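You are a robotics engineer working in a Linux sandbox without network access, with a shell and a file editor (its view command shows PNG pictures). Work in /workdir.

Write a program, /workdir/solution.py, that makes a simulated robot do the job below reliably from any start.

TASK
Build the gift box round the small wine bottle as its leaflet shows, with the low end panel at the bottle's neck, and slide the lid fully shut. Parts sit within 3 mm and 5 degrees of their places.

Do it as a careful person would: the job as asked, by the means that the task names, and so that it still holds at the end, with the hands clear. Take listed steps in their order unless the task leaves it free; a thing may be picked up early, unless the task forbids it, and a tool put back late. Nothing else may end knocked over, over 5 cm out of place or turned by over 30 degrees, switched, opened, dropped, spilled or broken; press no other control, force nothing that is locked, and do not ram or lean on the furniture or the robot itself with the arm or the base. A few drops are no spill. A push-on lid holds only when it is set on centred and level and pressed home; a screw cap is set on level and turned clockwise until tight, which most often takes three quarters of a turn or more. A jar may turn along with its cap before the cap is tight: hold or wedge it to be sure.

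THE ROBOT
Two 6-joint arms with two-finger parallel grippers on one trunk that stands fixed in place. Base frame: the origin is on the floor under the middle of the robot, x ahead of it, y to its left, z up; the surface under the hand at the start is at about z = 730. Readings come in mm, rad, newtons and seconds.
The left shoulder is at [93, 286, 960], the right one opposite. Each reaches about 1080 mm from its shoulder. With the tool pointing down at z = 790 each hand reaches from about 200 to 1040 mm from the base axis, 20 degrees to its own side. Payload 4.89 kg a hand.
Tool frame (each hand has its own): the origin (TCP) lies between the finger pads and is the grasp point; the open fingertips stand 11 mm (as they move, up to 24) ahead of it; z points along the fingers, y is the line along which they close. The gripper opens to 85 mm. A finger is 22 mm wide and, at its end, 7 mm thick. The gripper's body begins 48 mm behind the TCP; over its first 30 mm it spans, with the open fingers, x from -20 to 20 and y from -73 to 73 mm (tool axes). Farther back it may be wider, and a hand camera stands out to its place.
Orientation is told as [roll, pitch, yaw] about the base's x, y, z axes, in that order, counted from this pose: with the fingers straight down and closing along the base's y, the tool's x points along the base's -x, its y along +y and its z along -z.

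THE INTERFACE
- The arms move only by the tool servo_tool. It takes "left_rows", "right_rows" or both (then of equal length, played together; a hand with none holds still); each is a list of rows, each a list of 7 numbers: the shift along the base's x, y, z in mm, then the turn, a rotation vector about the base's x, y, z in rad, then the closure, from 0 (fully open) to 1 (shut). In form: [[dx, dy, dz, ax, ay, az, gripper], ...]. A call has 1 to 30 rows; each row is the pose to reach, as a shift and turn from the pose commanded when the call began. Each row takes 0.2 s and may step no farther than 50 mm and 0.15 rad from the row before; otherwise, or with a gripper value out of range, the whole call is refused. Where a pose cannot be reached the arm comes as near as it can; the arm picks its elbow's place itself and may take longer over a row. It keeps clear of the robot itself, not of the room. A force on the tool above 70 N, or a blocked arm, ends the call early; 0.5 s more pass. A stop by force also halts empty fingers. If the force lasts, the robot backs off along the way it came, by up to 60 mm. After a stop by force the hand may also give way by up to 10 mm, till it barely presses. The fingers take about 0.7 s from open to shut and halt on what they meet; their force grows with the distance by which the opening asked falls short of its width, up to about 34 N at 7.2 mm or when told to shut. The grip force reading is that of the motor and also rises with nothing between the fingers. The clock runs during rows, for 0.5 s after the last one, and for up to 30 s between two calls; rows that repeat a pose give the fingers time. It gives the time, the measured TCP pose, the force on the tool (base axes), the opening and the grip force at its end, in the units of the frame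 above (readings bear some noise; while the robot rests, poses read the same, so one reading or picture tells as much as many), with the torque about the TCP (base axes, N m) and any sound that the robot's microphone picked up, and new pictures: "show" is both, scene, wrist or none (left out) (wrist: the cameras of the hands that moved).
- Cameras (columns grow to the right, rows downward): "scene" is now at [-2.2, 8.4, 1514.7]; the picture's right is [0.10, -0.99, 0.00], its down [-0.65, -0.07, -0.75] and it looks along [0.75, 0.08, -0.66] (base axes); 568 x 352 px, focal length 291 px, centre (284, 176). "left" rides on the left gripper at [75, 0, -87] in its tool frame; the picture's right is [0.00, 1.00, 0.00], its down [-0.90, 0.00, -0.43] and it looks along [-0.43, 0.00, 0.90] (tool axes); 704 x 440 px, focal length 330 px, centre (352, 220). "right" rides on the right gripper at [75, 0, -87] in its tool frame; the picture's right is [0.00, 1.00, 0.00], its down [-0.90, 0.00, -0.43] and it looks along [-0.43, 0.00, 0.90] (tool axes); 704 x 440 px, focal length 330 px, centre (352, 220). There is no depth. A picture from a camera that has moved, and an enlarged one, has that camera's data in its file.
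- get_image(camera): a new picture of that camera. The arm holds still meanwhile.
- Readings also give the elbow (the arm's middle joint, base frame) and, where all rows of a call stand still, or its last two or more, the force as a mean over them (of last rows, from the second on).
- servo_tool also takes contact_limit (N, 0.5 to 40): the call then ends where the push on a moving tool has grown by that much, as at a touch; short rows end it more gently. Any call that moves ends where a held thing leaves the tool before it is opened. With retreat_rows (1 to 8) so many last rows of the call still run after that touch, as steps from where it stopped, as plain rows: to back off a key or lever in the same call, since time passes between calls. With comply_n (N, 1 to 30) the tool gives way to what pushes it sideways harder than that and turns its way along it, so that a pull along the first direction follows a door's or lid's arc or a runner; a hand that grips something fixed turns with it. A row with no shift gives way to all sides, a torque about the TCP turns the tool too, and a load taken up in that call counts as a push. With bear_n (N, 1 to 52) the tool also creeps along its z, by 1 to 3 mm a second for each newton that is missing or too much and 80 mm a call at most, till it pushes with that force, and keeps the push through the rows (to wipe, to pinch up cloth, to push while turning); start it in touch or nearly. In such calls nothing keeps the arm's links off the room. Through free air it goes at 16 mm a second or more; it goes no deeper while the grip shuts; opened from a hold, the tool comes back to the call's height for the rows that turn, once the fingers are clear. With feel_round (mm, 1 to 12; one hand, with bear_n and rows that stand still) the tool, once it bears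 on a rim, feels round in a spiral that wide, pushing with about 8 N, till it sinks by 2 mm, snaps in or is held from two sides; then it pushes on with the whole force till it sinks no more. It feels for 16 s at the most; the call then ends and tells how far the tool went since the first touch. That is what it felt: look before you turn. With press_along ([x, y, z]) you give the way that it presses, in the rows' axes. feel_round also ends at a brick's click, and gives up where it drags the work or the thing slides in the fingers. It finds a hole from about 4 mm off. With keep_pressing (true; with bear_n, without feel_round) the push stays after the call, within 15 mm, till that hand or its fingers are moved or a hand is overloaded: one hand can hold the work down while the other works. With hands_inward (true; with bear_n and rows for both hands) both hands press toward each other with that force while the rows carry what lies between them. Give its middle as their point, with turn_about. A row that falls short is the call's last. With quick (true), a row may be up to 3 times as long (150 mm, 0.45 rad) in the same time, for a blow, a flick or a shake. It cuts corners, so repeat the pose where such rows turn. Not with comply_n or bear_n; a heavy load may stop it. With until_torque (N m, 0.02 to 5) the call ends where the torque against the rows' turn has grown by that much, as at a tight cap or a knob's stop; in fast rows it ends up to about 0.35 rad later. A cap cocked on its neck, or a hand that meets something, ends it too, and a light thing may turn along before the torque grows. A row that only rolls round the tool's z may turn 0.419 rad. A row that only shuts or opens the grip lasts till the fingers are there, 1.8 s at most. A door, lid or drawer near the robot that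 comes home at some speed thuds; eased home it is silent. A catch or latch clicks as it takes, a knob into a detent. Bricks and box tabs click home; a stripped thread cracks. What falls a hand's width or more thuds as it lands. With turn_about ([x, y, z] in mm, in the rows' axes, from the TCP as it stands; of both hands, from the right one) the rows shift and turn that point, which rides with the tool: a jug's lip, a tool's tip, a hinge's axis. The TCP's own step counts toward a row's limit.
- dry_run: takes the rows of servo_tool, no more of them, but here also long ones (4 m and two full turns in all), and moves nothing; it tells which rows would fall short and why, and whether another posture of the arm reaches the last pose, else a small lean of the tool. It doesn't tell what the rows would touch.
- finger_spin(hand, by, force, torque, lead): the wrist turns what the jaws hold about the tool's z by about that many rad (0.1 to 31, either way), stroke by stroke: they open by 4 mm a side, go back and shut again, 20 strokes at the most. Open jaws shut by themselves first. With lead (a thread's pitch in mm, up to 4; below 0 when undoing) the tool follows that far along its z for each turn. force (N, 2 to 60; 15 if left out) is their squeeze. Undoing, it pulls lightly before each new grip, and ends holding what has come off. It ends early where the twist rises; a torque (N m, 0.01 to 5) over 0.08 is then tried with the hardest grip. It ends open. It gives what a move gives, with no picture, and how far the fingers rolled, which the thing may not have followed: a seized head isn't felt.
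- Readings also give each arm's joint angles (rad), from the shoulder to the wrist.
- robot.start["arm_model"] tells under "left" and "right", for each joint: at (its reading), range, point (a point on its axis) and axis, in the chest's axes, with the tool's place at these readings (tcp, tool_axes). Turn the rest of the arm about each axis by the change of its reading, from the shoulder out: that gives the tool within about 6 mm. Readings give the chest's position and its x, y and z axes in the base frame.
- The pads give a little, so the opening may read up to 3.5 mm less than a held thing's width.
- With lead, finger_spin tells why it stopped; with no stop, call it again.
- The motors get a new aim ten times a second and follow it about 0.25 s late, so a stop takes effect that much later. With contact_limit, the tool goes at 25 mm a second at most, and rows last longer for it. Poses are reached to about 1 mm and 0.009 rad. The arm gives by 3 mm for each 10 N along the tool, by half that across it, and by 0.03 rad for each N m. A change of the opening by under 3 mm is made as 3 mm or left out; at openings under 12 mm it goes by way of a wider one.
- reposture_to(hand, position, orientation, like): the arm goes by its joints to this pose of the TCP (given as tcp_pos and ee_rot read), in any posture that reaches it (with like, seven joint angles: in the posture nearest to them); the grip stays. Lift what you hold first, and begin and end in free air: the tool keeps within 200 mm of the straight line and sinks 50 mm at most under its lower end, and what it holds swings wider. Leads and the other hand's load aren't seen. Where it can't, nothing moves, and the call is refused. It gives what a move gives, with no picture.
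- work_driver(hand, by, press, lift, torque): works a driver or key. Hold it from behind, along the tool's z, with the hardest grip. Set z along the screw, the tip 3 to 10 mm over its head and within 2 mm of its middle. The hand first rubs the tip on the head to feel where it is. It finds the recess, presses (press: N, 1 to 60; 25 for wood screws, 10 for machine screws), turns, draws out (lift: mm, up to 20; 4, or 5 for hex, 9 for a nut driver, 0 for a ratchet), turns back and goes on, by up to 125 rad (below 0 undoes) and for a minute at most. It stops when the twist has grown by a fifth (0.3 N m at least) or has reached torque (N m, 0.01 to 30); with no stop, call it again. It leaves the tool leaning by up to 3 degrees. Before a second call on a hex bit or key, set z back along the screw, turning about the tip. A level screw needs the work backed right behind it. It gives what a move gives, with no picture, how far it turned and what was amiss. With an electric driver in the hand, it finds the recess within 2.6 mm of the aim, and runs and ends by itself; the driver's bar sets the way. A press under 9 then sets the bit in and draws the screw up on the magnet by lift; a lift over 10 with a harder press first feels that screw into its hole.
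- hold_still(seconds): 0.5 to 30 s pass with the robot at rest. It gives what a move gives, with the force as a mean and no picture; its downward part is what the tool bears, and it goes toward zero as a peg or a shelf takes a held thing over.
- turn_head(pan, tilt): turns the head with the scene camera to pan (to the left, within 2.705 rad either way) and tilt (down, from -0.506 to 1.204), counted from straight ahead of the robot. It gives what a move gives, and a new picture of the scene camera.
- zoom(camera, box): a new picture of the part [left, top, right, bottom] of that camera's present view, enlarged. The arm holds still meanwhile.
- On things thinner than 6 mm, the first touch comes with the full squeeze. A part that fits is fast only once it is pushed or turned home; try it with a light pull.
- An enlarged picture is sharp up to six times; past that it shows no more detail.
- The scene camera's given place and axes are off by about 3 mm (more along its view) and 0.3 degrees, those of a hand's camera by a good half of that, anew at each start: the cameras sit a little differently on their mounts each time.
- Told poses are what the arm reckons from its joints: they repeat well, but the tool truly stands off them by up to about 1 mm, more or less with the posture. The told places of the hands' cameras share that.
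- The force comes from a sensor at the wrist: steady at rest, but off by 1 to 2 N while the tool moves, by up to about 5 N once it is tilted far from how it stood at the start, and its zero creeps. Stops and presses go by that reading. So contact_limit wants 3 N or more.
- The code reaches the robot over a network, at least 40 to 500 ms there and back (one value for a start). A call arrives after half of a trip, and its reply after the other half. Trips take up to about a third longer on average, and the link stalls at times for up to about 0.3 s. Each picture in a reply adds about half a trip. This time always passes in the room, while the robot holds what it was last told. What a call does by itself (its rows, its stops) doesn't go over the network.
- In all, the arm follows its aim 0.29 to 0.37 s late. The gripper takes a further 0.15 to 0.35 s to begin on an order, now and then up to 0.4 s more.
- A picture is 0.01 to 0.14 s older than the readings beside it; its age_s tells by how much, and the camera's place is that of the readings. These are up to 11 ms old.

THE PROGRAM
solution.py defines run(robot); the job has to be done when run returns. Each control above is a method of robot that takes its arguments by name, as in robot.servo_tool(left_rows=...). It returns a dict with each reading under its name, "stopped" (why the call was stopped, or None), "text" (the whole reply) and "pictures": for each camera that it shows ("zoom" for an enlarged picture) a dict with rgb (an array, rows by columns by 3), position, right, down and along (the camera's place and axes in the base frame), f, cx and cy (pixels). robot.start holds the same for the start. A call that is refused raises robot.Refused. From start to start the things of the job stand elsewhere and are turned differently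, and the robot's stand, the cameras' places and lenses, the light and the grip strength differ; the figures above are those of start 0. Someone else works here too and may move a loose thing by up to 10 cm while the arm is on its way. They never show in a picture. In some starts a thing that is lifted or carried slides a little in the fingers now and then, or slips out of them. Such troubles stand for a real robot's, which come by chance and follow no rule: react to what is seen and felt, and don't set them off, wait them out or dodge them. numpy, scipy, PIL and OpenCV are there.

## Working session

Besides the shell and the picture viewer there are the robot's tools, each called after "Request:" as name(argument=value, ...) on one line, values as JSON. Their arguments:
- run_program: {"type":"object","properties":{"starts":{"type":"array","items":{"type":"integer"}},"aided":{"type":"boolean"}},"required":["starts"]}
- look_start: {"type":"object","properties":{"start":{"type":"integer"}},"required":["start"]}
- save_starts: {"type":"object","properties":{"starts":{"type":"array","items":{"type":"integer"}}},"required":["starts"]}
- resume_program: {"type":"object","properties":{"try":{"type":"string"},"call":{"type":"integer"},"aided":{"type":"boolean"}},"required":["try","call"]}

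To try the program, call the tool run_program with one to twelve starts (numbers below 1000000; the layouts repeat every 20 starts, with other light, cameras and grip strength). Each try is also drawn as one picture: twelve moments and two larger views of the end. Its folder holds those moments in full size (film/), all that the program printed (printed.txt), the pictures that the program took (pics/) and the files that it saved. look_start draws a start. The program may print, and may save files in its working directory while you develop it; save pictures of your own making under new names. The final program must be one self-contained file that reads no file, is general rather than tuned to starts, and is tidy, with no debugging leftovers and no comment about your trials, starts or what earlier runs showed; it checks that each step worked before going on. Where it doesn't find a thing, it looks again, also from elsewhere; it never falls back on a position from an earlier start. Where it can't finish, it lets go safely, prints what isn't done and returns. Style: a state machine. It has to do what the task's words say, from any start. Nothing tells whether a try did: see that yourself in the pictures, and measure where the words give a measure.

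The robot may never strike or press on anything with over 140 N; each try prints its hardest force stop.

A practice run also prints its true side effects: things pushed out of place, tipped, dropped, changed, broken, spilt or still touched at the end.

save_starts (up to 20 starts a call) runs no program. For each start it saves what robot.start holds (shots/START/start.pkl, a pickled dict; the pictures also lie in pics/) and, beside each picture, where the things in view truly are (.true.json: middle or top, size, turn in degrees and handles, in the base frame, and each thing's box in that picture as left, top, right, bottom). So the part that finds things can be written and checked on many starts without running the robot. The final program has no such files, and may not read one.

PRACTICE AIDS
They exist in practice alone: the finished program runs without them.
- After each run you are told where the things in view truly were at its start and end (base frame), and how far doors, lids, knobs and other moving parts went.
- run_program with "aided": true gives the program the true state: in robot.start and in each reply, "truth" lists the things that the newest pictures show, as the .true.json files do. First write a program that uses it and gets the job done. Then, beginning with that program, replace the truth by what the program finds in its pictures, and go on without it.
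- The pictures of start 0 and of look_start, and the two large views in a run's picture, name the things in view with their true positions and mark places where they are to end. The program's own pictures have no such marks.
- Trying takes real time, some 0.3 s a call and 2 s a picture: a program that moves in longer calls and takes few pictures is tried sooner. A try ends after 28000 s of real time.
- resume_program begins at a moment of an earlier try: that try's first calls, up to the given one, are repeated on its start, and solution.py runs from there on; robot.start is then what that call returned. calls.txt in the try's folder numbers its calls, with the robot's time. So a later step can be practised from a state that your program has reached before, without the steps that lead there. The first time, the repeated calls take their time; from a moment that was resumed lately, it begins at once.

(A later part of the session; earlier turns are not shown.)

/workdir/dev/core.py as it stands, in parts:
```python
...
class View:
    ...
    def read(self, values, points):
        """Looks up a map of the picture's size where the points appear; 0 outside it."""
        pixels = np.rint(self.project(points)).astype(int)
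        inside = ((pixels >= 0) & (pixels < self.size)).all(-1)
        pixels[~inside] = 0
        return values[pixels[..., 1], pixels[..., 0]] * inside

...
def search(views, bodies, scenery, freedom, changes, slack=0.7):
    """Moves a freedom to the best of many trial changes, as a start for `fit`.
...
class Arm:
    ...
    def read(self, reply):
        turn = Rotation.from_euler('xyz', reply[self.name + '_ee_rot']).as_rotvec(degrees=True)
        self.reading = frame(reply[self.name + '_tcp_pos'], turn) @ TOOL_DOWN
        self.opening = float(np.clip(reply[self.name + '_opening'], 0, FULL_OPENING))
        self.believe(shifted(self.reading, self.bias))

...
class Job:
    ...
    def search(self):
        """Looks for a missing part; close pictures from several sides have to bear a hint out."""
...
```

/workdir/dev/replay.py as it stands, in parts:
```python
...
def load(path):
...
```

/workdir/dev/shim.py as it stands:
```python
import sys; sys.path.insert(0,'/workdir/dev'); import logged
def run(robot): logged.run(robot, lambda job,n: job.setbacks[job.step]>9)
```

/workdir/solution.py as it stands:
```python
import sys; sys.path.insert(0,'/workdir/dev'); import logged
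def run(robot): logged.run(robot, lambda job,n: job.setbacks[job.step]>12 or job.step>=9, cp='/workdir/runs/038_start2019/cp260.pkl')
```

Request:
resume_program(try="038_start2019", call=260)

```text
start 2019: the program ran to its end; ended at 843 s after 137 calls; force stops 0; side effects: none; picture: runs/039_start2019/film.png
truly, at the start (base frame, mm): grooved walnut corner post middle [655.0, -245.0, 790.0], turned 0.0 degrees; grooved walnut corner post middle [655.0, -295.0, 790.0], turned -90.0 degrees; grooved walnut corner post middle [655.0, -345.0, 790.0], turned -90.0 degrees; grooved walnut corner post middle [655.0, -395.0, 790.0], turned -180.0 degrees; railed side panel middle [786.0, 270.0, 785.0], turned -90.0 degrees; railed side panel middle [841.0, 270.0, 785.0], turned -90.0 degrees; tall end panel middle [725.0, 206.0, 785.0], turned -90.0 degrees; low end panel middle [725.0, 334.0, 779.0], turned -90.0 degrees; bottle neck cradle middle [670.0, 206.0, 766.0], turned -90.0 degrees; bottle foot cradle middle [582.0, 336.0, 734.0], turned 121.0 degrees; small wine bottle middle [805.0, -609.0, 756.0], turned 179.0 degrees; small sliding lid middle [765.0, -316.0, 769.0], turned -90.0 degrees
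truly, at the end (base frame, mm): grooved walnut corner post middle [837.0, 78.0, 790.0], turned -180.0 degrees; grooved walnut corner post middle [837.0, -138.0, 790.0], turned 90.0 degrees; grooved walnut corner post middle [733.0, 78.0, 790.0], turned -90.0 degrees; grooved walnut corner post middle [733.0, -138.0, 790.0], turned 0.0 degrees; railed side panel middle [832.0, -30.0, 794.0], turned 90.0 degrees; railed side panel middle [738.0, -30.0, 794.0], turned -90.0 degrees; tall end panel middle [725.0, 206.0, 785.0], turned -90.0 degrees; low end panel middle [725.0, 334.0, 779.0], turned -90.0 degrees; bottle neck cradle middle [786.0, -102.0, 767.0], turned -180.0 degrees; bottle foot cradle middle [785.0, 30.0, 762.0], turned 0.0 degrees; small wine bottle middle [785.0, -30.0, 788.0], turned -180.0 degrees; small sliding lid middle [765.0, -316.0, 769.0], turned -90.0 degrees; mortised gift box floor middle [785.0, -30.0, 749.0], turned -90.0 degrees; teal kit board middle [770.0, -30.0, 748.0], turned -90.0 degrees; gift box leaflet middle [1039.0, 195.0, 863.0], turned -90.0 degrees; ice pail leaflet middle [1039.0, -255.0, 863.0], turned -90.0 degrees
Setback: the corner post seems to have been knocked out of place
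Setback: the corner post does not sit in its place
setbacks [0, 0, 0, 0, 0, 0, 0, 2, 0, 0, 0, 0, 0] real 361
```

```bash
cd /workdir; grep -H 'has been moved\|not where it was' runs/0{2,3}*/printed.txt | sed 's/.printed.txt:Setback//' | uniq -c | tail -20; for d in runs/03[468]*; do echo $(basename $d) $(awk '/^approach step 0/{exit} /locate 4 bottle/{b=$0} END{print b}' $d/log.txt | grep -o 'bottle \[[^]]*\]') $(grep -m1 -A3 'approach step 6' $d/log.txt | grep -o 'at \[[^]]*\]'); done | awk '{gsub(/[][]/," "); print $1, $3, $4, $7-$3, $8-$4}' | awk '{printf "%s(%d,%d) ", substr($1,10),$4,$5}'
```

```text
     10 runs/021_start29: the bottle is not where it was
      1 runs/026_start24: the corner post is not where it was
      4 runs/031_start101: the corner post is not where it was
      4 runs/031_start101: the tall end panel is not where it was
      4 runs/031_start103: the corner post is not where it was
      1 runs/031_start105: the corner post is not where it was
      3 runs/031_start107: the foot cradle is not where it was
      1 runs/032_start111: the corner post has been moved
      2 runs/032_start115: the side panel has been moved
      1 runs/034_start126: the bottle has been moved
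120(0,0) 121(0,0) 122(0,0) 123(0,0) 124(0,0) 125(0,0) 126(0,0) 127(1,1) 128(0,0) 129(0,0) 130(-1,1) 131(0,0) 31417(0,0) 500018(0,0) 7000(0,0) 7001(0,0) 7003(-1,0) 7004(0,0) 7006(0,-1) 7008(1,0) 7009(1,0) 7011(0,0) 860010(0,0) 999987(0,0) 2000(0,0) 2001(1,0) 2003(0,0) 2005(0,0) 2007(0,0) 2008(0,0) 2011(0,0) 2014(0,0) 2016(-1,1) 2019(0,1) 
```

```bash
cd /workdir; ls shots | tr '\n' ' '; python3 - <<'E'
import glob,json,re,os,numpy as np
T={}
for f in glob.glob('/workdir/shots/*/**/*.true.json',recursive=True):
    s=int(f.split('/')[3])%20;d=json.load(open(f))
    for t in (d if isinstance(d,list) else d.get('things',[])):
        for k in ('wine bottle','foot cradle'):
            if k in t['name']: T[s,k.split()[-2] if 'foot' in k else 'bottle']=np.array(t.get('centre') or t.get('middle'))
print(len(T))
out=[]
for d in sorted(glob.glob('/workdir/runs/03[12468]*')):
    s=int(d.split('start')[1]);L=open(d+'/log.txt').read()
    for k,step in (('bottle',6),('foot',4)):
        m=re.search(r'approach step %d .*?loose.*? at \[(.*?)\]'%step,L,re.S)
        if m and (s%20,k) in T:
            e=np.linalg.norm(np.array(m.group(1).split(),float)[:2]-T[s%20,k][:2])
            if e>5: out.append((s,k,round(e)))
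print(out)
E
```

```text
0 1 10 11 12 13 14 15 16 17 18 19 2 3 4 5 6 7 8 9 40
[(107, 'foot', 392)]
```

```bash
cd /workdir; cp dev/shim.py solution.py
```

```text
(no output)
```

Request:
run_program(starts=[40001,40003,40002,40005,40012,40013,40015,40016,40019,40014,40007,40009])

```text
start 40001: the program ran to its end; ended at 693 s after 365 calls; force stops 0; side effects: none; picture: runs/040_start40001/film.png
truly, at the start (base frame, mm): grooved walnut corner post middle [605.0, -95.0, 790.0], turned 0.0 degrees; grooved walnut corner post middle [605.0, -145.0, 790.0], turned -90.0 degrees; grooved walnut corner post middle [605.0, -195.0, 790.0], turned -90.0 degrees; grooved walnut corner post middle [605.0, -245.0, 790.0], turned -180.0 degrees; railed side panel middle [736.0, 420.0, 785.0], turned -90.0 degrees; railed side panel middle [791.0, 420.0, 785.0], turned -90.0 degrees; tall end panel middle [675.0, 356.0, 785.0], turned -90.0 degrees; low end panel middle [675.0, 484.0, 779.0], turned -90.0 degrees; bottle neck cradle middle [620.0, 356.0, 766.0], turned -90.0 degrees; bottle foot cradle middle [548.0, 511.0, 744.0], turned 97.0 degrees; small wine bottle middle [808.0, -300.0, 840.0], turned 78.0 degrees; small sliding lid middle [715.0, -166.0, 769.0], turned -90.0 degrees; teal kit board middle [720.0, 120.0, 748.0], turned -90.0 degrees; gift box leaflet middle [989.0, 345.0, 863.0], turned -90.0 degrees; mortised gift box floor middle [735.0, 120.0, 749.0], turned -90.0 degrees
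truly, at the end (base frame, mm): grooved walnut corner post middle [786.0, 228.0, 790.0], turned -180.0 degrees; grooved walnut corner post middle [787.0, 12.0, 790.0], turned 90.0 degrees; grooved walnut corner post middle [682.0, 227.0, 790.0], turned -90.0 degrees; grooved walnut corner post middle [683.0, 11.0, 790.0], turned 0.0 degrees; railed side panel middle [781.0, 120.0, 794.0], turned 90.0 degrees; railed side panel middle [687.0, 119.0, 794.0], turned -90.0 degrees; tall end panel middle [734.0, 227.0, 794.0], turned 0.0 degrees; low end panel middle [735.0, 11.0, 788.0], turned -179.0 degrees; bottle neck cradle middle [735.0, 48.0, 767.0], turned 0.0 degrees; bottle foot cradle middle [735.0, 179.0, 762.0], turned 0.0 degrees; small wine bottle middle [735.0, 119.0, 788.0], turned -1.0 degrees; small sliding lid middle [735.0, 114.0, 831.0], turned -90.0 degrees
The gift box is built and its lid is shut.
setbacks [0, 0, 0, 0, 0, 0, 0, 0, 0, 0, 0, 0, 0] real 916

start 40003: the program ran to its end; ended at 868 s after 428 calls; force stops 0; side effects: none; picture: runs/040_start40003/film.png
truly, at the start (base frame, mm): grooved walnut corner post middle [605.0, -95.0, 790.0], turned 0.0 degrees; grooved walnut corner post middle [605.0, -145.0, 790.0], turned -90.0 degrees; grooved walnut corner post middle [605.0, -195.0, 790.0], turned -90.0 degrees; grooved walnut corner post middle [605.0, -245.0, 790.0], turned -180.0 degrees; railed side panel middle [735.0, 420.0, 785.0], turned -90.0 degrees; railed side panel middle [790.0, 420.0, 785.0], turned -90.0 degrees; tall end panel middle [675.0, 356.0, 785.0], turned -90.0 degrees; low end panel middle [675.0, 484.0, 779.0], turned -90.0 degrees; bottle neck cradle middle [620.0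, 356.0, 766.0], turned -90.0 degrees; bottle foot cradle middle [568.0, 161.0, 756.0], turned -30.0 degrees; small wine bottle middle [804.0, -204.0, 840.0], turned -6.0 degrees; small sliding lid middle [715.0, -166.0, 769.0], turned -90.0 degrees; teal kit board middle [720.0, 120.0, 748.0], turned -90.0 degrees; mortised gift box floor middle [735.0, 120.0, 749.0], turned -90.0 degrees
truly, at the end (base frame, mm): grooved walnut corner post middle [786.0, 229.0, 790.0], turned -180.0 degrees; grooved walnut corner post middle [788.0, 13.0, 790.0], turned 91.0 degrees; grooved walnut corner post middle [682.0, 229.0, 790.0], turned -90.0 degrees; grooved walnut corner post middle [684.0, 12.0, 790.0], turned 0.0 degrees; railed side panel middle [782.0, 121.0, 794.0], turned 90.0 degrees; railed side panel middle [688.0, 121.0, 794.0], turned -90.0 degrees; tall end panel middle [735.0, 229.0, 794.0], turned 0.0 degrees; low end panel middle [736.0, 13.0, 788.0], turned -180.0 degrees; bottle neck cradle middle [735.0, 49.0, 767.0], turned 0.0 degrees; bottle foot cradle middle [735.0, 181.0, 762.0], turned -180.0 degrees; small wine bottle middle [735.0, 121.0, 788.0], turned -180.0 degrees; small sliding lid middle [735.0, 115.0, 831.0], turned -89.0 degrees
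Setback: the corner post has slipped out of the fingers
Setback: the neck cradle sticks 12 mm before its seat
Setback: the lid has caught and moved in the fingers
Setback: the lid has caught and moved in the fingers
The gift box is built and its lid is shut.
setbacks [0, 0, 0, 1, 0, 1, 0, 0, 0, 0, 0, 2, 0] real 1186

start 40002: the program ran to its end; ended at 638 s after 354 calls; force stops 0; side effects: none; picture: runs/040_start40002/film.png
truly, at the start (base frame, mm): grooved walnut corner post middle [555.0, -145.0, 790.0], turned 0.0 degrees; grooved walnut corner post middle [555.0, -195.0, 790.0], turned -90.0 degrees; grooved walnut corner post middle [555.0, -245.0, 790.0], turned -90.0 degrees; grooved walnut corner post middle [555.0, -295.0, 790.0], turned -180.0 degrees; railed side panel middle [686.0, 370.0, 785.0], turned -90.0 degrees; railed side panel middle [741.0, 370.0, 785.0], turned -90.0 degrees; tall end panel middle [625.0, 306.0, 785.0], turned -90.0 degrees; low end panel middle [625.0, 434.0, 779.0], turned -90.0 degrees; bottle neck cradle middle [570.0, 306.0, 766.0], turned -90.0 degrees; bottle foot cradle middle [538.0, 462.0, 756.0], turned -80.0 degrees; small wine bottle middle [711.0, -505.0, 756.0], turned -177.0 degrees; small sliding lid middle [665.0, -216.0, 769.0], turned -90.0 degrees; ice pail leaflet middle [939.0, -155.0, 863.0], turned -90.0 degrees; teal kit board middle [670.0, 70.0, 748.0], turned -90.0 degrees; mortised gift box floor middle [685.0, 70.0, 749.0], turned -90.0 degrees; gift box leaflet middle [939.0, 295.0, 863.0], turned -90.0 degrees
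truly, at the end (base frame, mm): grooved walnut corner post middle [737.0, 178.0, 790.0], turned -180.0 degrees; grooved walnut corner post middle [737.0, -38.0, 790.0], turned 90.0 degrees; grooved walnut corner post middle [632.0, 178.0, 790.0], turned -90.0 degrees; grooved walnut corner post middle [633.0, -38.0, 790.0], turned 0.0 degrees; railed side panel middle [732.0, 71.0, 794.0], turned 90.0 degrees; railed side panel middle [638.0, 70.0, 794.0], turned -90.0 degrees; tall end panel middle [685.0, 178.0, 794.0], turned 0.0 degrees; low end panel middle [685.0, -38.0, 788.0], turned -180.0 degrees; bottle neck cradle middle [685.0, -2.0, 767.0], turned -180.0 degrees; bottle foot cradle middle [685.0, 130.0, 762.0], turned -180.0 degrees; small wine bottle middle [685.0, 70.0, 788.0], turned 180.0 degrees; small sliding lid middle [685.0, 64.0, 831.0], turned -90.0 degrees
The gift box is built and its lid is shut.
setbacks [0, 0, 0, 0, 0, 0, 0, 0, 0, 0, 0, 0, 0] real 846

start 40005: the program ran to its end; ended at 752 s after 401 calls; force stops 0; side effects: none; picture: runs/040_start40005/film.png
truly, at the start (base frame, mm): grooved walnut corner post middle [555.0, -195.0, 790.0], turned 0.0 degrees; grooved walnut corner post middle [555.0, -245.0, 790.0], turned -90.0 degrees; grooved walnut corner post middle [555.0, -295.0, 790.0], turned -90.0 degrees; grooved walnut corner post middle [555.0, -345.0, 790.0], turned -180.0 degrees; railed side panel middle [686.0, 320.0, 785.0], turned -90.0 degrees; railed side panel middle [741.0, 320.0, 785.0], turned -90.0 degrees; tall end panel middle [625.0, 256.0, 785.0], turned -90.0 degrees; low end panel middle [625.0, 384.0, 779.0], turned -90.0 degrees; bottle neck cradle middle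 [570.0, 256.0, 766.0], turned -90.0 degrees; bottle foot cradle middle [495.0, 433.0, 734.0], turned 78.0 degrees; small wine bottle middle [682.0, -549.0, 756.0], turned 0.0 degrees; small sliding lid middle [665.0, -266.0, 769.0], turned -90.0 degrees; gift box leaflet middle [939.0, 245.0, 863.0], turned -90.0 degrees; teal kit board middle [670.0, 20.0, 748.0], turned -90.0 degrees; ice pail leaflet middle [939.0, -205.0, 863.0], turned -90.0 degrees; mortised gift box floor middle [685.0, 20.0, 749.0], turned -90.0 degrees
truly, at the end (base frame, mm): grooved walnut corner post middle [736.0, 127.0, 790.0], turned -180.0 degrees; grooved walnut corner post middle [737.0, -89.0, 790.0], turned 91.0 degrees; grooved walnut corner post middle [633.0, 127.0, 790.0], turned -90.0 degrees; grooved walnut corner post middle [633.0, -89.0, 790.0], turned 0.0 degrees; railed side panel middle [732.0, 20.0, 794.0], turned 90.0 degrees; railed side panel middle [638.0, 19.0, 794.0], turned -90.0 degrees; tall end panel middle [684.0, 127.0, 794.0], turned 0.0 degrees; low end panel middle [685.0, -89.0, 788.0], turned -180.0 degrees; bottle neck cradle middle [686.0, -53.0, 767.0], turned -180.0 degrees; bottle foot cradle middle [685.0, 79.0, 762.0], turned 0.0 degrees; small wine bottle middle [685.0, 19.0, 788.0], turned 0.0 degrees; small sliding lid middle [685.0, 13.0, 831.0], turned -90.0 degrees
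Setback: the corner post sticks 6 mm before its seat
Setback: the corner post sticks 7 mm before its seat
Setback: the corner post sticks 6 mm before its seat
Setback: the corner post sticks 6 mm before its seat
The gift box is built and its lid is shut.
setbacks [0, 0, 2, 2, 0, 0, 0, 0, 0, 0, 0, 0, 0] real 982

start 40012: the program ran to its end; ended at 709 s after 383 calls; force stops 0; side effects: none; picture: runs/040_start40012/film.png
truly, at the start (base frame, mm): grooved walnut corner post middle [705.0, -145.0, 790.0], turned 0.0 degrees; grooved walnut corner post middle [705.0, -195.0, 790.0], turned -90.0 degrees; grooved walnut corner post middle [705.0, -245.0, 790.0], turned -90.0 degrees; grooved walnut corner post middle [705.0, -295.0, 790.0], turned -180.0 degrees; railed side panel middle [836.0, 370.0, 785.0], turned -90.0 degrees; railed side panel middle [891.0, 370.0, 785.0], turned -90.0 degrees; tall end panel middle [775.0, 306.0, 785.0], turned -90.0 degrees; low end panel middle [775.0, 434.0, 779.0], turned -90.0 degrees; bottle neck cradle middle [720.0, 306.0, 766.0], turned -90.0 degrees; bottle foot cradle middle [687.0, 450.0, 756.0], turned -80.0 degrees; small wine bottle middle [941.0, -294.0, 840.0], turned 45.0 degrees; small sliding lid middle [815.0, -216.0, 769.0], turned -90.0 degrees; teal kit board middle [820.0, 70.0, 748.0], turned -90.0 degrees; mortised gift box floor middle [835.0, 70.0, 749.0], turned -90.0 degrees; ice pail leaflet middle [1089.0, -155.0, 863.0], turned -90.0 degrees
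truly, at the end (base frame, mm): grooved walnut corner post middle [888.0, 178.0, 790.0], turned 180.0 degrees; grooved walnut corner post middle [887.0, -38.0, 790.0], turned 90.0 degrees; grooved walnut corner post middle [783.0, 178.0, 790.0], turned -90.0 degrees; grooved walnut corner post middle [783.0, -38.0, 790.0], turned 0.0 degrees; railed side panel middle [882.0, 70.0, 794.0], turned 90.0 degrees; railed side panel middle [789.0, 70.0, 794.0], turned -90.0 degrees; tall end panel middle [836.0, 179.0, 794.0], turned 0.0 degrees; low end panel middle [836.0, -38.0, 788.0], turned 180.0 degrees; bottle neck cradle middle [836.0, -2.0, 767.0], turned -180.0 degrees; small wine bottle middle [836.0, 70.0, 788.0], turned -180.0 degrees; small sliding lid middle [835.0, 65.0, 831.0], turned -90.0 degrees
Setback: the corner post sticks 6 mm before its seat
Setback: the corner post sticks 6 mm before its seat
Setback: the corner post sticks 6 mm before its seat
The gift box is built and its lid is shut.
setbacks [2, 0, 0, 1, 0, 0, 0, 0, 0, 0, 0, 0, 0] real 905

start 40013: the program ran to its end; ended at 967 s after 426 calls; force stops 0; side effects: none; picture: runs/040_start40013/film.png
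truly, at the start (base frame, mm): grooved walnut corner post middle [555.0, -245.0, 790.0], turned 0.0 degrees; grooved walnut corner post middle [555.0, -295.0, 790.0], turned -90.0 degrees; grooved walnut corner post middle [555.0, -345.0, 790.0], turned -90.0 degrees; grooved walnut corner post middle [555.0, -395.0, 790.0], turned -180.0 degrees; railed side panel middle [686.0, 270.0, 785.0], turned -90.0 degrees; railed side panel middle [741.0, 270.0, 785.0], turned -90.0 degrees; tall end panel middle [625.0, 206.0, 785.0], turned -90.0 degrees; low end panel middle [625.0, 334.0, 779.0], turned -90.0 degrees; bottle neck cradle middle [570.0, 206.0, 766.0], turned -90.0 degrees; bottle foot cradle middle [532.0, 102.0, 756.0], turned 36.0 degrees; small wine bottle middle [776.0, -595.0, 756.0], turned 179.0 degrees; small sliding lid middle [665.0, -316.0, 769.0], turned -90.0 degrees; ice pail leaflet middle [939.0, -255.0, 863.0], turned -90.0 degrees; teal kit board middle [670.0, -30.0, 748.0], turned -90.0 degrees; mortised gift box floor middle [685.0, -30.0, 749.0], turned -90.0 degrees
truly, at the end (base frame, mm): grooved walnut corner post middle [737.0, 79.0, 790.0], turned -180.0 degrees; grooved walnut corner post middle [738.0, -138.0, 790.0], turned 90.0 degrees; grooved walnut corner post middle [633.0, 78.0, 790.0], turned -90.0 degrees; grooved walnut corner post middle [634.0, -138.0, 790.0], turned 0.0 degrees; railed side panel middle [732.0, -29.0, 794.0], turned 90.0 degrees; railed side panel middle [638.0, -30.0, 794.0], turned -90.0 degrees; tall end panel middle [685.0, 79.0, 794.0], turned 0.0 degrees; low end panel middle [686.0, -138.0, 788.0], turned 1.0 degrees; bottle neck cradle middle [685.0, -102.0, 767.0], turned -180.0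 degrees; bottle foot cradle middle [685.0, 30.0, 762.0], turned 0.0 degrees; small wine bottle middle [685.0, -29.0, 788.0], turned -180.0 degrees; small sliding lid middle [685.0, -35.0, 831.0], turned -90.0 degrees
Setback: the corner post has slipped out of the fingers
Setback: the corner post has been moved
Setback: the foot cradle sticks 7 mm before its seat
Setback: the foot cradle sticks 6 mm before its seat
Setback: the foot cradle sticks 7 mm before its seat
Setback: the foot cradle sticks 7 mm before its seat
The gift box is built and its lid is shut.
setbacks [0, 0, 0, 2, 4, 0, 0, 0, 0, 0, 0, 0, 0] real 1196

start 40015: the program ran to its end; ended at 669 s after 372 calls; force stops 0; side effects: none; picture: runs/040_start40015/film.png
truly, at the start (base frame, mm): grooved walnut corner post middle [555.0, -245.0, 790.0], turned 0.0 degrees; grooved walnut corner post middle [555.0, -295.0, 790.0], turned -90.0 degrees; grooved walnut corner post middle [555.0, -345.0, 790.0], turned -90.0 degrees; grooved walnut corner post middle [555.0, -395.0, 790.0], turned -180.0 degrees; railed side panel middle [686.0, 270.0, 785.0], turned -90.0 degrees; railed side panel middle [741.0, 270.0, 785.0], turned -90.0 degrees; tall end panel middle [625.0, 206.0, 785.0], turned -90.0 degrees; low end panel middle [625.0, 334.0, 779.0], turned -90.0 degrees; bottle neck cradle middle [570.0, 206.0, 766.0], turned -90.0 degrees; small wine bottle middle [754.0, -378.0, 840.0], turned 95.0 degrees; small sliding lid middle [665.0, -316.0, 769.0], turned -90.0 degrees; teal kit board middle [670.0, -30.0, 748.0], turned -90.0 degrees; mortised gift box floor middle [685.0, -30.0, 749.0], turned -90.0 degrees; ice pail leaflet middle [939.0, -255.0, 863.0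], turned -90.0 degrees; gift box leaflet middle [939.0, 195.0, 863.0], turned -90.0 degrees
truly, at the end (base frame, mm): grooved walnut corner post middle [737.0, 78.0, 790.0], turned 180.0 degrees; grooved walnut corner post middle [737.0, -138.0, 790.0], turned 90.0 degrees; grooved walnut corner post middle [633.0, 79.0, 790.0], turned -90.0 degrees; grooved walnut corner post middle [633.0, -138.0, 790.0], turned -1.0 degrees; railed side panel middle [732.0, -30.0, 794.0], turned 90.0 degrees; railed side panel middle [638.0, -29.0, 794.0], turned -90.0 degrees; tall end panel middle [685.0, 79.0, 794.0], turned 0.0 degrees; low end panel middle [684.0, -138.0, 788.0], turned 0.0 degrees; bottle neck cradle middle [684.0, -102.0, 767.0], turned 180.0 degrees; bottle foot cradle middle [685.0, 30.0, 762.0], turned 180.0 degrees; small wine bottle middle [685.0, -30.0, 788.0], turned 0.0 degrees; small sliding lid middle [685.0, -35.0, 831.0], turned -90.0 degrees
Setback: the corner post sticks 6 mm before its seat
The gift box is built and its lid is shut.
setbacks [0, 0, 0, 1, 0, 0, 0, 0, 0, 0, 0, 0, 0] real 887

start 40016: the program ran to its end; ended at 1001 s after 425 calls; force stops 0; side effects: none; picture: runs/040_start40016/film.png
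truly, at the start (base frame, mm): grooved walnut corner post middle [605.0, -295.0, 790.0], turned 0.0 degrees; grooved walnut corner post middle [605.0, -345.0, 790.0], turned -90.0 degrees; grooved walnut corner post middle [605.0, -395.0, 790.0], turned -90.0 degrees; grooved walnut corner post middle [605.0, -445.0, 790.0], turned -180.0 degrees; railed side panel middle [736.0, 220.0, 785.0], turned -90.0 degrees; railed side panel middle [791.0, 220.0, 785.0], turned -90.0 degrees; tall end panel middle [675.0, 156.0, 785.0], turned -90.0 degrees; low end panel middle [675.0, 284.0, 779.0], turned -90.0 degrees; bottle neck cradle middle [620.0, 156.0, 766.0], turned -90.0 degrees; bottle foot cradle middle [840.0, 68.0, 756.0], turned 86.0 degrees; small wine bottle middle [835.0, -459.0, 840.0], turned -132.0 degrees; small sliding lid middle [715.0, -366.0, 769.0], turned -90.0 degrees; teal kit board middle [720.0, -80.0, 748.0], turned -90.0 degrees; mortised gift box floor middle [735.0, -80.0, 749.0], turned -90.0 degrees; ice pail leaflet middle [989.0, -305.0, 863.0], turned -90.0 degrees
truly, at the end (base frame, mm): grooved walnut corner post middle [786.0, 27.0, 790.0], turned 180.0 degrees; grooved walnut corner post middle [786.0, -189.0, 790.0], turned 90.0 degrees; grooved walnut corner post middle [683.0, 28.0, 790.0], turned -90.0 degrees; grooved walnut corner post middle [682.0, -189.0, 790.0], turned 0.0 degrees; railed side panel middle [781.0, -80.0, 794.0], turned 90.0 degrees; railed side panel middle [688.0, -80.0, 794.0], turned -90.0 degrees; tall end panel middle [735.0, 28.0, 794.0], turned 0.0 degrees; low end panel middle [734.0, -189.0, 788.0], turned -180.0 degrees; small sliding lid middle [734.0, -86.0, 831.0], turned -90.0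 degrees
Setback: the corner post sticks 6 mm before its seat
The gift box is built and its lid is shut.
setbacks [1, 0, 0, 0, 0, 0, 0, 0, 0, 0, 0, 0, 0] real 1260

start 40019: the program ran to its end; ended at 856 s after 390 calls; force stops 0; side effects: none; picture: runs/040_start40019/film.png
truly, at the start (base frame, mm): grooved walnut corner post middle [655.0, -245.0, 790.0], turned 0.0 degrees; grooved walnut corner post middle [655.0, -295.0, 790.0], turned -90.0 degrees; grooved walnut corner post middle [655.0, -345.0, 790.0], turned -90.0 degrees; grooved walnut corner post middle [655.0, -395.0, 790.0], turned -180.0 degrees; railed side panel middle [786.0, 270.0, 785.0], turned -90.0 degrees; railed side panel middle [841.0, 270.0, 785.0], turned -90.0 degrees; tall end panel middle [725.0, 206.0, 785.0], turned -90.0 degrees; low end panel middle [725.0, 334.0, 779.0], turned -90.0 degrees; bottle neck cradle middle [670.0, 206.0, 766.0], turned -90.0 degrees; bottle foot cradle middle [582.0, 336.0, 734.0], turned 121.0 degrees; small wine bottle middle [805.0, -609.0, 756.0], turned 179.0 degrees; small sliding lid middle [765.0, -316.0, 769.0], turned -90.0 degrees; teal kit board middle [770.0, -30.0, 748.0], turned -90.0 degrees; mortised gift box floor middle [785.0, -30.0, 749.0], turned -90.0 degrees; gift box leaflet middle [1039.0, 195.0, 863.0], turned -90.0 degrees; ice pail leaflet middle [1039.0, -255.0, 863.0], turned -90.0 degrees
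truly, at the end (base frame, mm): grooved walnut corner post middle [836.0, 79.0, 790.0], turned -180.0 degrees; grooved walnut corner post middle [838.0, -137.0, 790.0], turned 90.0 degrees; grooved walnut corner post middle [732.0, 79.0, 790.0], turned -90.0 degrees; grooved walnut corner post middle [734.0, -137.0, 790.0], turned 0.0 degrees; railed side panel middle [832.0, -28.0, 794.0], turned 90.0 degrees; railed side panel middle [738.0, -29.0, 794.0], turned -90.0 degrees; tall end panel middle [785.0, 79.0, 794.0], turned 0.0 degrees; low end panel middle [786.0, -137.0, 788.0], turned -180.0 degrees; small wine bottle middle [785.0, -29.0, 788.0], turned -180.0 degrees; small sliding lid middle [785.0, -35.0, 831.0], turned -90.0 degrees
Setback: the corner post sticks 6 mm before its seat
Setback: the neck cradle sticks 7 mm before its seat
The gift box is built and its lid is shut.
setbacks [1, 0, 0, 0, 0, 1, 0, 0, 0, 0, 0, 0, 0] real 1082

start 40014: the program ran to its end; ended at 692 s after 385 calls; force stops 0; side effects: none; picture: runs/040_start40014/film.png
truly, at the start (base frame, mm): grooved walnut corner post middle [655.0, -295.0, 790.0], turned 0.0 degrees; grooved walnut corner post middle [655.0, -345.0, 790.0], turned -90.0 degrees; grooved walnut corner post middle [655.0, -395.0, 790.0], turned -90.0 degrees; grooved walnut corner post middle [655.0, -445.0, 790.0], turned -180.0 degrees; railed side panel middle [786.0, 220.0, 785.0], turned -90.0 degrees; railed side panel middle [841.0, 220.0, 785.0], turned -90.0 degrees; tall end panel middle [725.0, 156.0, 785.0], turned -90.0 degrees; low end panel middle [725.0, 284.0, 779.0], turned -90.0 degrees; bottle neck cradle middle [670.0, 156.0, 766.0], turned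 -90.0 degrees; bottle foot cradle middle [597.0, 222.0, 744.0], turned 84.0 degrees; small wine bottle middle [880.0, -420.0, 840.0], turned -5.0 degrees; small sliding lid middle [765.0, -366.0, 769.0], turned -90.0 degrees; teal kit board middle [770.0, -80.0, 748.0], turned -90.0 degrees; mortised gift box floor middle [785.0, -80.0, 749.0], turned -90.0 degrees
truly, at the end (base frame, mm): grooved walnut corner post middle [837.0, 28.0, 790.0], turned 180.0 degrees; grooved walnut corner post middle [837.0, -188.0, 790.0], turned 90.0 degrees; grooved walnut corner post middle [733.0, 28.0, 790.0], turned -90.0 degrees; grooved walnut corner post middle [733.0, -188.0, 790.0], turned 0.0 degrees; railed side panel middle [832.0, -80.0, 794.0], turned 90.0 degrees; railed side panel middle [738.0, -80.0, 794.0], turned -90.0 degrees; tall end panel middle [785.0, 28.0, 794.0], turned 0.0 degrees; low end panel middle [785.0, -189.0, 788.0], turned -180.0 degrees; small wine bottle middle [785.0, -81.0, 788.0], turned 0.0 degrees; small sliding lid middle [785.0, -86.0, 831.0], turned -90.0 degrees
Setback: the corner post sticks 6 mm before its seat
Setback: the corner post sticks 6 mm before its seat
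Setback: the corner post sticks 6 mm before its seat
Setback: the corner post sticks 6 mm before its seat
The gift box is built and its lid is shut.
setbacks [0, 0, 0, 4, 0, 0, 0, 0, 0, 0, 0, 0, 0] real 940

start 40007: the program ran to its end; ended at 787 s after 411 calls; force stops 0; side effects: none; picture: runs/040_start40007/film.png
truly, at the start (base frame, mm): grooved walnut corner post middle [755.0, -145.0, 790.0], turned 0.0 degrees; grooved walnut corner post middle [755.0, -195.0, 790.0], turned -90.0 degrees; grooved walnut corner post middle [755.0, -245.0, 790.0], turned -90.0 degrees; grooved walnut corner post middle [755.0, -295.0, 790.0], turned -180.0 degrees; railed side panel middle [886.0, 370.0, 785.0], turned -90.0 degrees; railed side panel middle [941.0, 370.0, 785.0], turned -90.0 degrees; tall end panel middle [825.0, 306.0, 785.0], turned -90.0 degrees; low end panel middle [825.0, 434.0, 779.0], turned -90.0 degrees; bottle neck cradle middle [770.0, 306.0, 766.0], turned -90.0 degrees; small wine bottle middle [993.0, -322.0, 840.0], turned -164.0 degrees; small sliding lid middle [865.0, -216.0, 769.0], turned -90.0 degrees; teal kit board middle [870.0, 70.0, 748.0], turned -90.0 degrees; mortised gift box floor middle [885.0, 70.0, 749.0], turned -90.0 degrees
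truly, at the end (base frame, mm): grooved walnut corner post middle [937.0, -38.0, 790.0], turned 90.0 degrees; grooved walnut corner post middle [937.0, 178.0, 790.0], turned 180.0 degrees; grooved walnut corner post middle [833.0, 178.0, 790.0], turned -90.0 degrees; grooved walnut corner post middle [833.0, -38.0, 790.0], turned 0.0 degrees; railed side panel middle [932.0, 70.0, 794.0], turned 90.0 degrees; railed side panel middle [838.0, 71.0, 794.0], turned -90.0 degrees; tall end panel middle [885.0, 178.0, 794.0], turned 0.0 degrees; low end panel middle [885.0, -38.0, 788.0], turned -180.0 degrees; small wine bottle middle [885.0, 71.0, 788.0], turned -180.0 degrees; small sliding lid middle [886.0, 64.0, 831.0], turned -90.0 degrees
Setback: the corner post has slipped out of the fingers
Setback: the corner post sticks 6 mm before its seat
Setback: the corner post sticks 6 mm before its seat
Setback: the lid sticks 102 mm before its seat
The gift box is built and its lid is shut.
setbacks [0, 0, 3, 0, 0, 0, 0, 0, 0, 0, 0, 1, 0] real 1111

start 40009: the program ran to its end; ended at 746 s after 353 calls; force stops 0; side effects: none; picture: runs/040_start40009/film.png
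truly, at the start (base frame, mm): grooved walnut corner post middle [655.0, -195.0, 790.0], turned 0.0 degrees; grooved walnut corner post middle [655.0, -245.0, 790.0], turned -90.0 degrees; grooved walnut corner post middle [655.0, -295.0, 790.0], turned -90.0 degrees; grooved walnut corner post middle [655.0, -345.0, 790.0], turned -180.0 degrees; railed side panel middle [786.0, 320.0, 785.0], turned -90.0 degrees; railed side panel middle [841.0, 320.0, 785.0], turned -90.0 degrees; tall end panel middle [725.0, 256.0, 785.0], turned -90.0 degrees; low end panel middle [725.0, 384.0, 779.0], turned -90.0 degrees; bottle neck cradle middle [670.0, 256.0, 766.0], turned -90.0 degrees; bottle foot cradle middle [642.0, 177.0, 756.0], turned -40.0 degrees; small wine bottle middle [866.0, -411.0, 840.0], turned 67.0 degrees; small sliding lid middle [765.0, -266.0, 769.0], turned -90.0 degrees; teal kit board middle [770.0, 20.0, 748.0], turned -90.0 degrees; mortised gift box floor middle [785.0, 20.0, 749.0], turned -90.0 degrees
truly, at the end (base frame, mm): grooved walnut corner post middle [837.0, 129.0, 790.0], turned -180.0 degrees; grooved walnut corner post middle [837.0, -88.0, 790.0], turned 90.0 degrees; grooved walnut corner post middle [733.0, 128.0, 790.0], turned -90.0 degrees; grooved walnut corner post middle [733.0, -88.0, 790.0], turned 0.0 degrees; railed side panel middle [832.0, 21.0, 794.0], turned 90.0 degrees; railed side panel middle [738.0, 20.0, 794.0], turned -90.0 degrees; tall end panel middle [785.0, 129.0, 794.0], turned 0.0 degrees; low end panel middle [785.0, -88.0, 788.0], turned 180.0 degrees; bottle neck cradle middle [785.0, -51.0, 767.0], turned -180.0 degrees; small wine bottle middle [785.0, 20.0, 788.0], turned 0.0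 degrees; small sliding lid middle [784.0, 15.0, 831.0], turned -90.0 degrees
The gift box is built and its lid is shut.
setbacks [0, 0, 0, 0, 0, 0, 0, 0, 0, 0, 0, 0, 0] real 917
```

```bash
cd /workdir; cat solution.py; ls dev; ls runs | tail -20
```

```text
import sys; sys.path.insert(0,'/workdir/dev'); import logged
def run(robot): logged.run(robot, lambda job,n: job.setbacks[job.step]>9)
__pycache__
brief.py
build.sh
cal.py
core.py
cpl.py
dbg.py
dd.py
dropped.pkl
drops.py
ed.py
ex.py
geo.py
good_035.py
js.py
ld.py
lg.sh
log.txt
logged.py
m001_held.jpg
m001_held.pkl
mont.py
ov.py
replay.py
rs.sh
shim.py
src
st.py
t10.py
t11.py
t12.py
t13.py
t14.py
t15.py
t16.py
t17.py
t18.py
t19.py
t2.py
t20.py
t21.py
t22.py
t23.py
t24.py
t25.py
t26.py
t27.py
t28.py
t29.py
t3.py
t30.py
t31.py
t32.py
t33.py
t34.py
t35.py
t36.py
t4.py
t5.py
t6.py
t7.py
t8.py
t9.py
t_cal.py
unused.py
038_start2005
038_start2007
038_start2008
038_start2011
038_start2014
038_start2016
038_start2019
039_start2019
040_start40001
040_start40002
040_start40003
040_start40005
040_start40007
040_start40009
040_start40012
040_start40013
040_start40014
040_start40015
040_start40016
040_start40019
```

```bash
cd /workdir; python3 dev/brief.py 040_start40003 040_start40007 040_start40016
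```

```text
== 040_start40003
  carry 3 118 16 (right hand): the held thing left the tool; t
  carry 3 118  SETBACK the corner post has slipped out of the fingers
  search 3 120  29 locate 4 corner post [646.2 -71.3 751. ] [ 0.1 1. -0. ] -2 274.04 14.7s
  choose 3 137  plan corner post left cost 7.1 [17.9 0. 61. ] [-1. 0. -0.] w 18.0 28.0 False
  insert 5 202  SETBACK the neck cradle sticks 12 mm before its seat
  align 5 207  40 held d [-0.1 -0.2 -4.8] [ 0.1 -0.2 1.1] sup [0.89, 0.3, 0.83] 0.86
  choose 5 221  plan bottle right cost 8.1 [ 0. 6.7 83.2] [ 0. -0.8 -0.6] w 52.0 72.0 True
  align 11 388  SETBACK the lid has caught and moved in the fingers
  align 11 397  SETBACK the lid has caught and moved in the fingers
  end finish 12 426
== 040_start40007
  choose 1 94  plan corner post left cost 6.5 [ 0. -6. 71.3] [ 0. 0.5 -0.9] w 18.0 38.0 True
  carry 2 102 11 (left hand): the held thing left the tool; th
  carry 2 102  SETBACK the corner post has slipped out of the fingers
  search 2 104  27 locate 4 corner post [783.4 -89.3 783.8] [-0. -0. 1.] -91 223.73 10.4s
  insert 2 133  SETBACK the corner post sticks 6 mm before its seat
  insert 2 142  SETBACK the corner post sticks 6 mm before its seat
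  choose 5 213  plan bottle right cost 8.8 [ 0. 6. 84.] [ 0. -0.7 -0.7] w 52.0 72.0 True
  choose 6 234  plan side panel left cost 8.3 [59. 5. 80.] [-0.5 0. -0.9] w 16.0 36.0 True
  insert 11 386  SETBACK the lid sticks 102 mm before its seat
  end finish 12 409
== 040_start40016
  search 0 24  9 locate 4 bottle [ 836.3 -458.2 840. ] [-0. 0. 1.] 165 93.42 24.6s
  search 0 24  10 locate 4 bottle [ 836.2 -458.2 840. ] [-0. -0. 1.] 27 81.46 19.2s
  search 0 24  11 locate 3 bottle [ 837.2 -458.5 840. ] [-0. 0. 1.] 142 108.19 8.9s
  search 0 24  12 locate 4 bottle [ 835.5 -458.3 840. ] [ 0. -0. 1.] 171 84.34 9.6s
  search 0 24  13 locate 3 bottle [ 837.1 -459.2 840. ] [-0. 0. 1.] 158 56.82 4.8s
  search 0 24  14 locate 4 bottle [ 835.8 -458.5 840. ] [-0. 0. 1.] -22 101.67 9.0s
  insert 0 113  SETBACK the corner post sticks 6 mm before its seat
  inspect 0 125  22 box d [-0.3 -0.6 -0.3] [0.1 0.1 0.3] sup [0.93, 0.91, 0.32] 0.63
  inspect 0 125  23 seated d [-0.1 -0.3 0.2] [ 0.3 -0. 0.6] sup [0.97, 0.92, 0.08] 0.64
  align 1 135  25 held d [ 0.4 -1.1 -0.4] [-0.5 -0. -0.1] sup [0.96, 0.87, 0.19] 0.57
  inspect 1 142  26 seated d [-0.1 0.1 0.2] [-0.2 -0.3 0.2] sup [0.99, 0.83, 0.11] 0.59
  inspect 2 159  29 old 0 d [ 1.7 -0. -0.7] [-0. 2.2 0.2] 0.6
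  inspect 2 159  30 seated d [-0.8 0.1 2. ] [ 0.1 -0.7 0.1] sup [0.96, 0.92, 0.33] 0.71
  inspect 3 178  33 old 2 d [1.5 0.2 0.4] [0.1 1.7 0.1] 0.64
  inspect 3 178  34 seated d [-0.2 0.2 0.5] [-0.3 -0.3 -0.1] sup [0.88, 0.87, 0.14] 0.61
  align 5 209  39 held d [ 0.3 -0.4 0.5] [ 0. 0. -0.] sup [0.86, 0.15, 0.27] 0.56
  inspect 5 216  40 seated d [-0.2 -0.2 0.1] [ 0.3 -0.3 0.3] sup [0.88, 0.8, 0.22] 0.59
  choose 5 219  plan bottle right cost 7.4 [ 0. 6. 84.] [ 0. -0.7 -0.7] w 52.0 72.0 True
  align 6 227  42 held d [-0.5 0.1 1.1] [-0.2 0.6 -0.8] sup [0.0, 0.85, 0.27] 0.54
  inspect 6 234  43 old 1 d [ 2.8 1.1 -1. ] [-1.9 4.6 0.1] 0.35
  inspect 6 234  44 old 5 d [-0. -0.2 -0. ] [ 0.4 -0.1 -0.1] 0.54
  inspect 6 234  45 seated d [ 0.5 0.4 -0. ] [-0.5 0. -0. ] sup [0.84, 0.91, 0.28] 0.61
  review 7 237
  find_grooves 7 260 [-1.8, 1.4, -1.7, 4.7, -1.8, -0.7, -0.9]
  inspect 9 347  62 old 6 d [ 0.1 1.2 -0.5] [-0.8 0. 0.2] 0.81
  inspect 10 379  68 old 6 d [0.4 1.5 0.1] [-0.3 0. 0.1] 0.8
  align 11 403  71 box d [-0. -0.4 0. ] [-0.1 0.2 0. ] sup [0.8, 0.98, 0.19] 0.64
  align 11 403  73 old 0 d [ 2.8 0.1 -0.5] [-0. 4.6 -0.2] 0.46
  align 11 408  73 box d [ 0.1 -0.6 0.1] [-0. 0. -0.1] sup [1.0, 0.98, 0.15] 0.64
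  align 11 408  75 old 0 d [ 2.5 0.1 -0.3] [ 0. 4. -0.1] 0.49
  align 11 408  76 old 1 d [-1.1 -0.5 7.4] [ 0.9 -1.9 -0. ] 0.35
  align 11 408  77 old 2 d [-0.2 0. 0.4] [ 0.2 -0.2 0.8] 0.6
  inspect 11 415  78 old 0 d [0.2 0.2 0.1] [-0.2 -0.2 -0.5] 0.56
  inspect 11 415  79 old 2 d [-0.3 0. 0.8] [-0. -0.5 0.9] 0.57
  inspect 11 415  80 old 9 d [-0.4 0. 3.6] [-0.5 -0.7 0.2] 0.67
  review 12 418
  end finish 12 424
```

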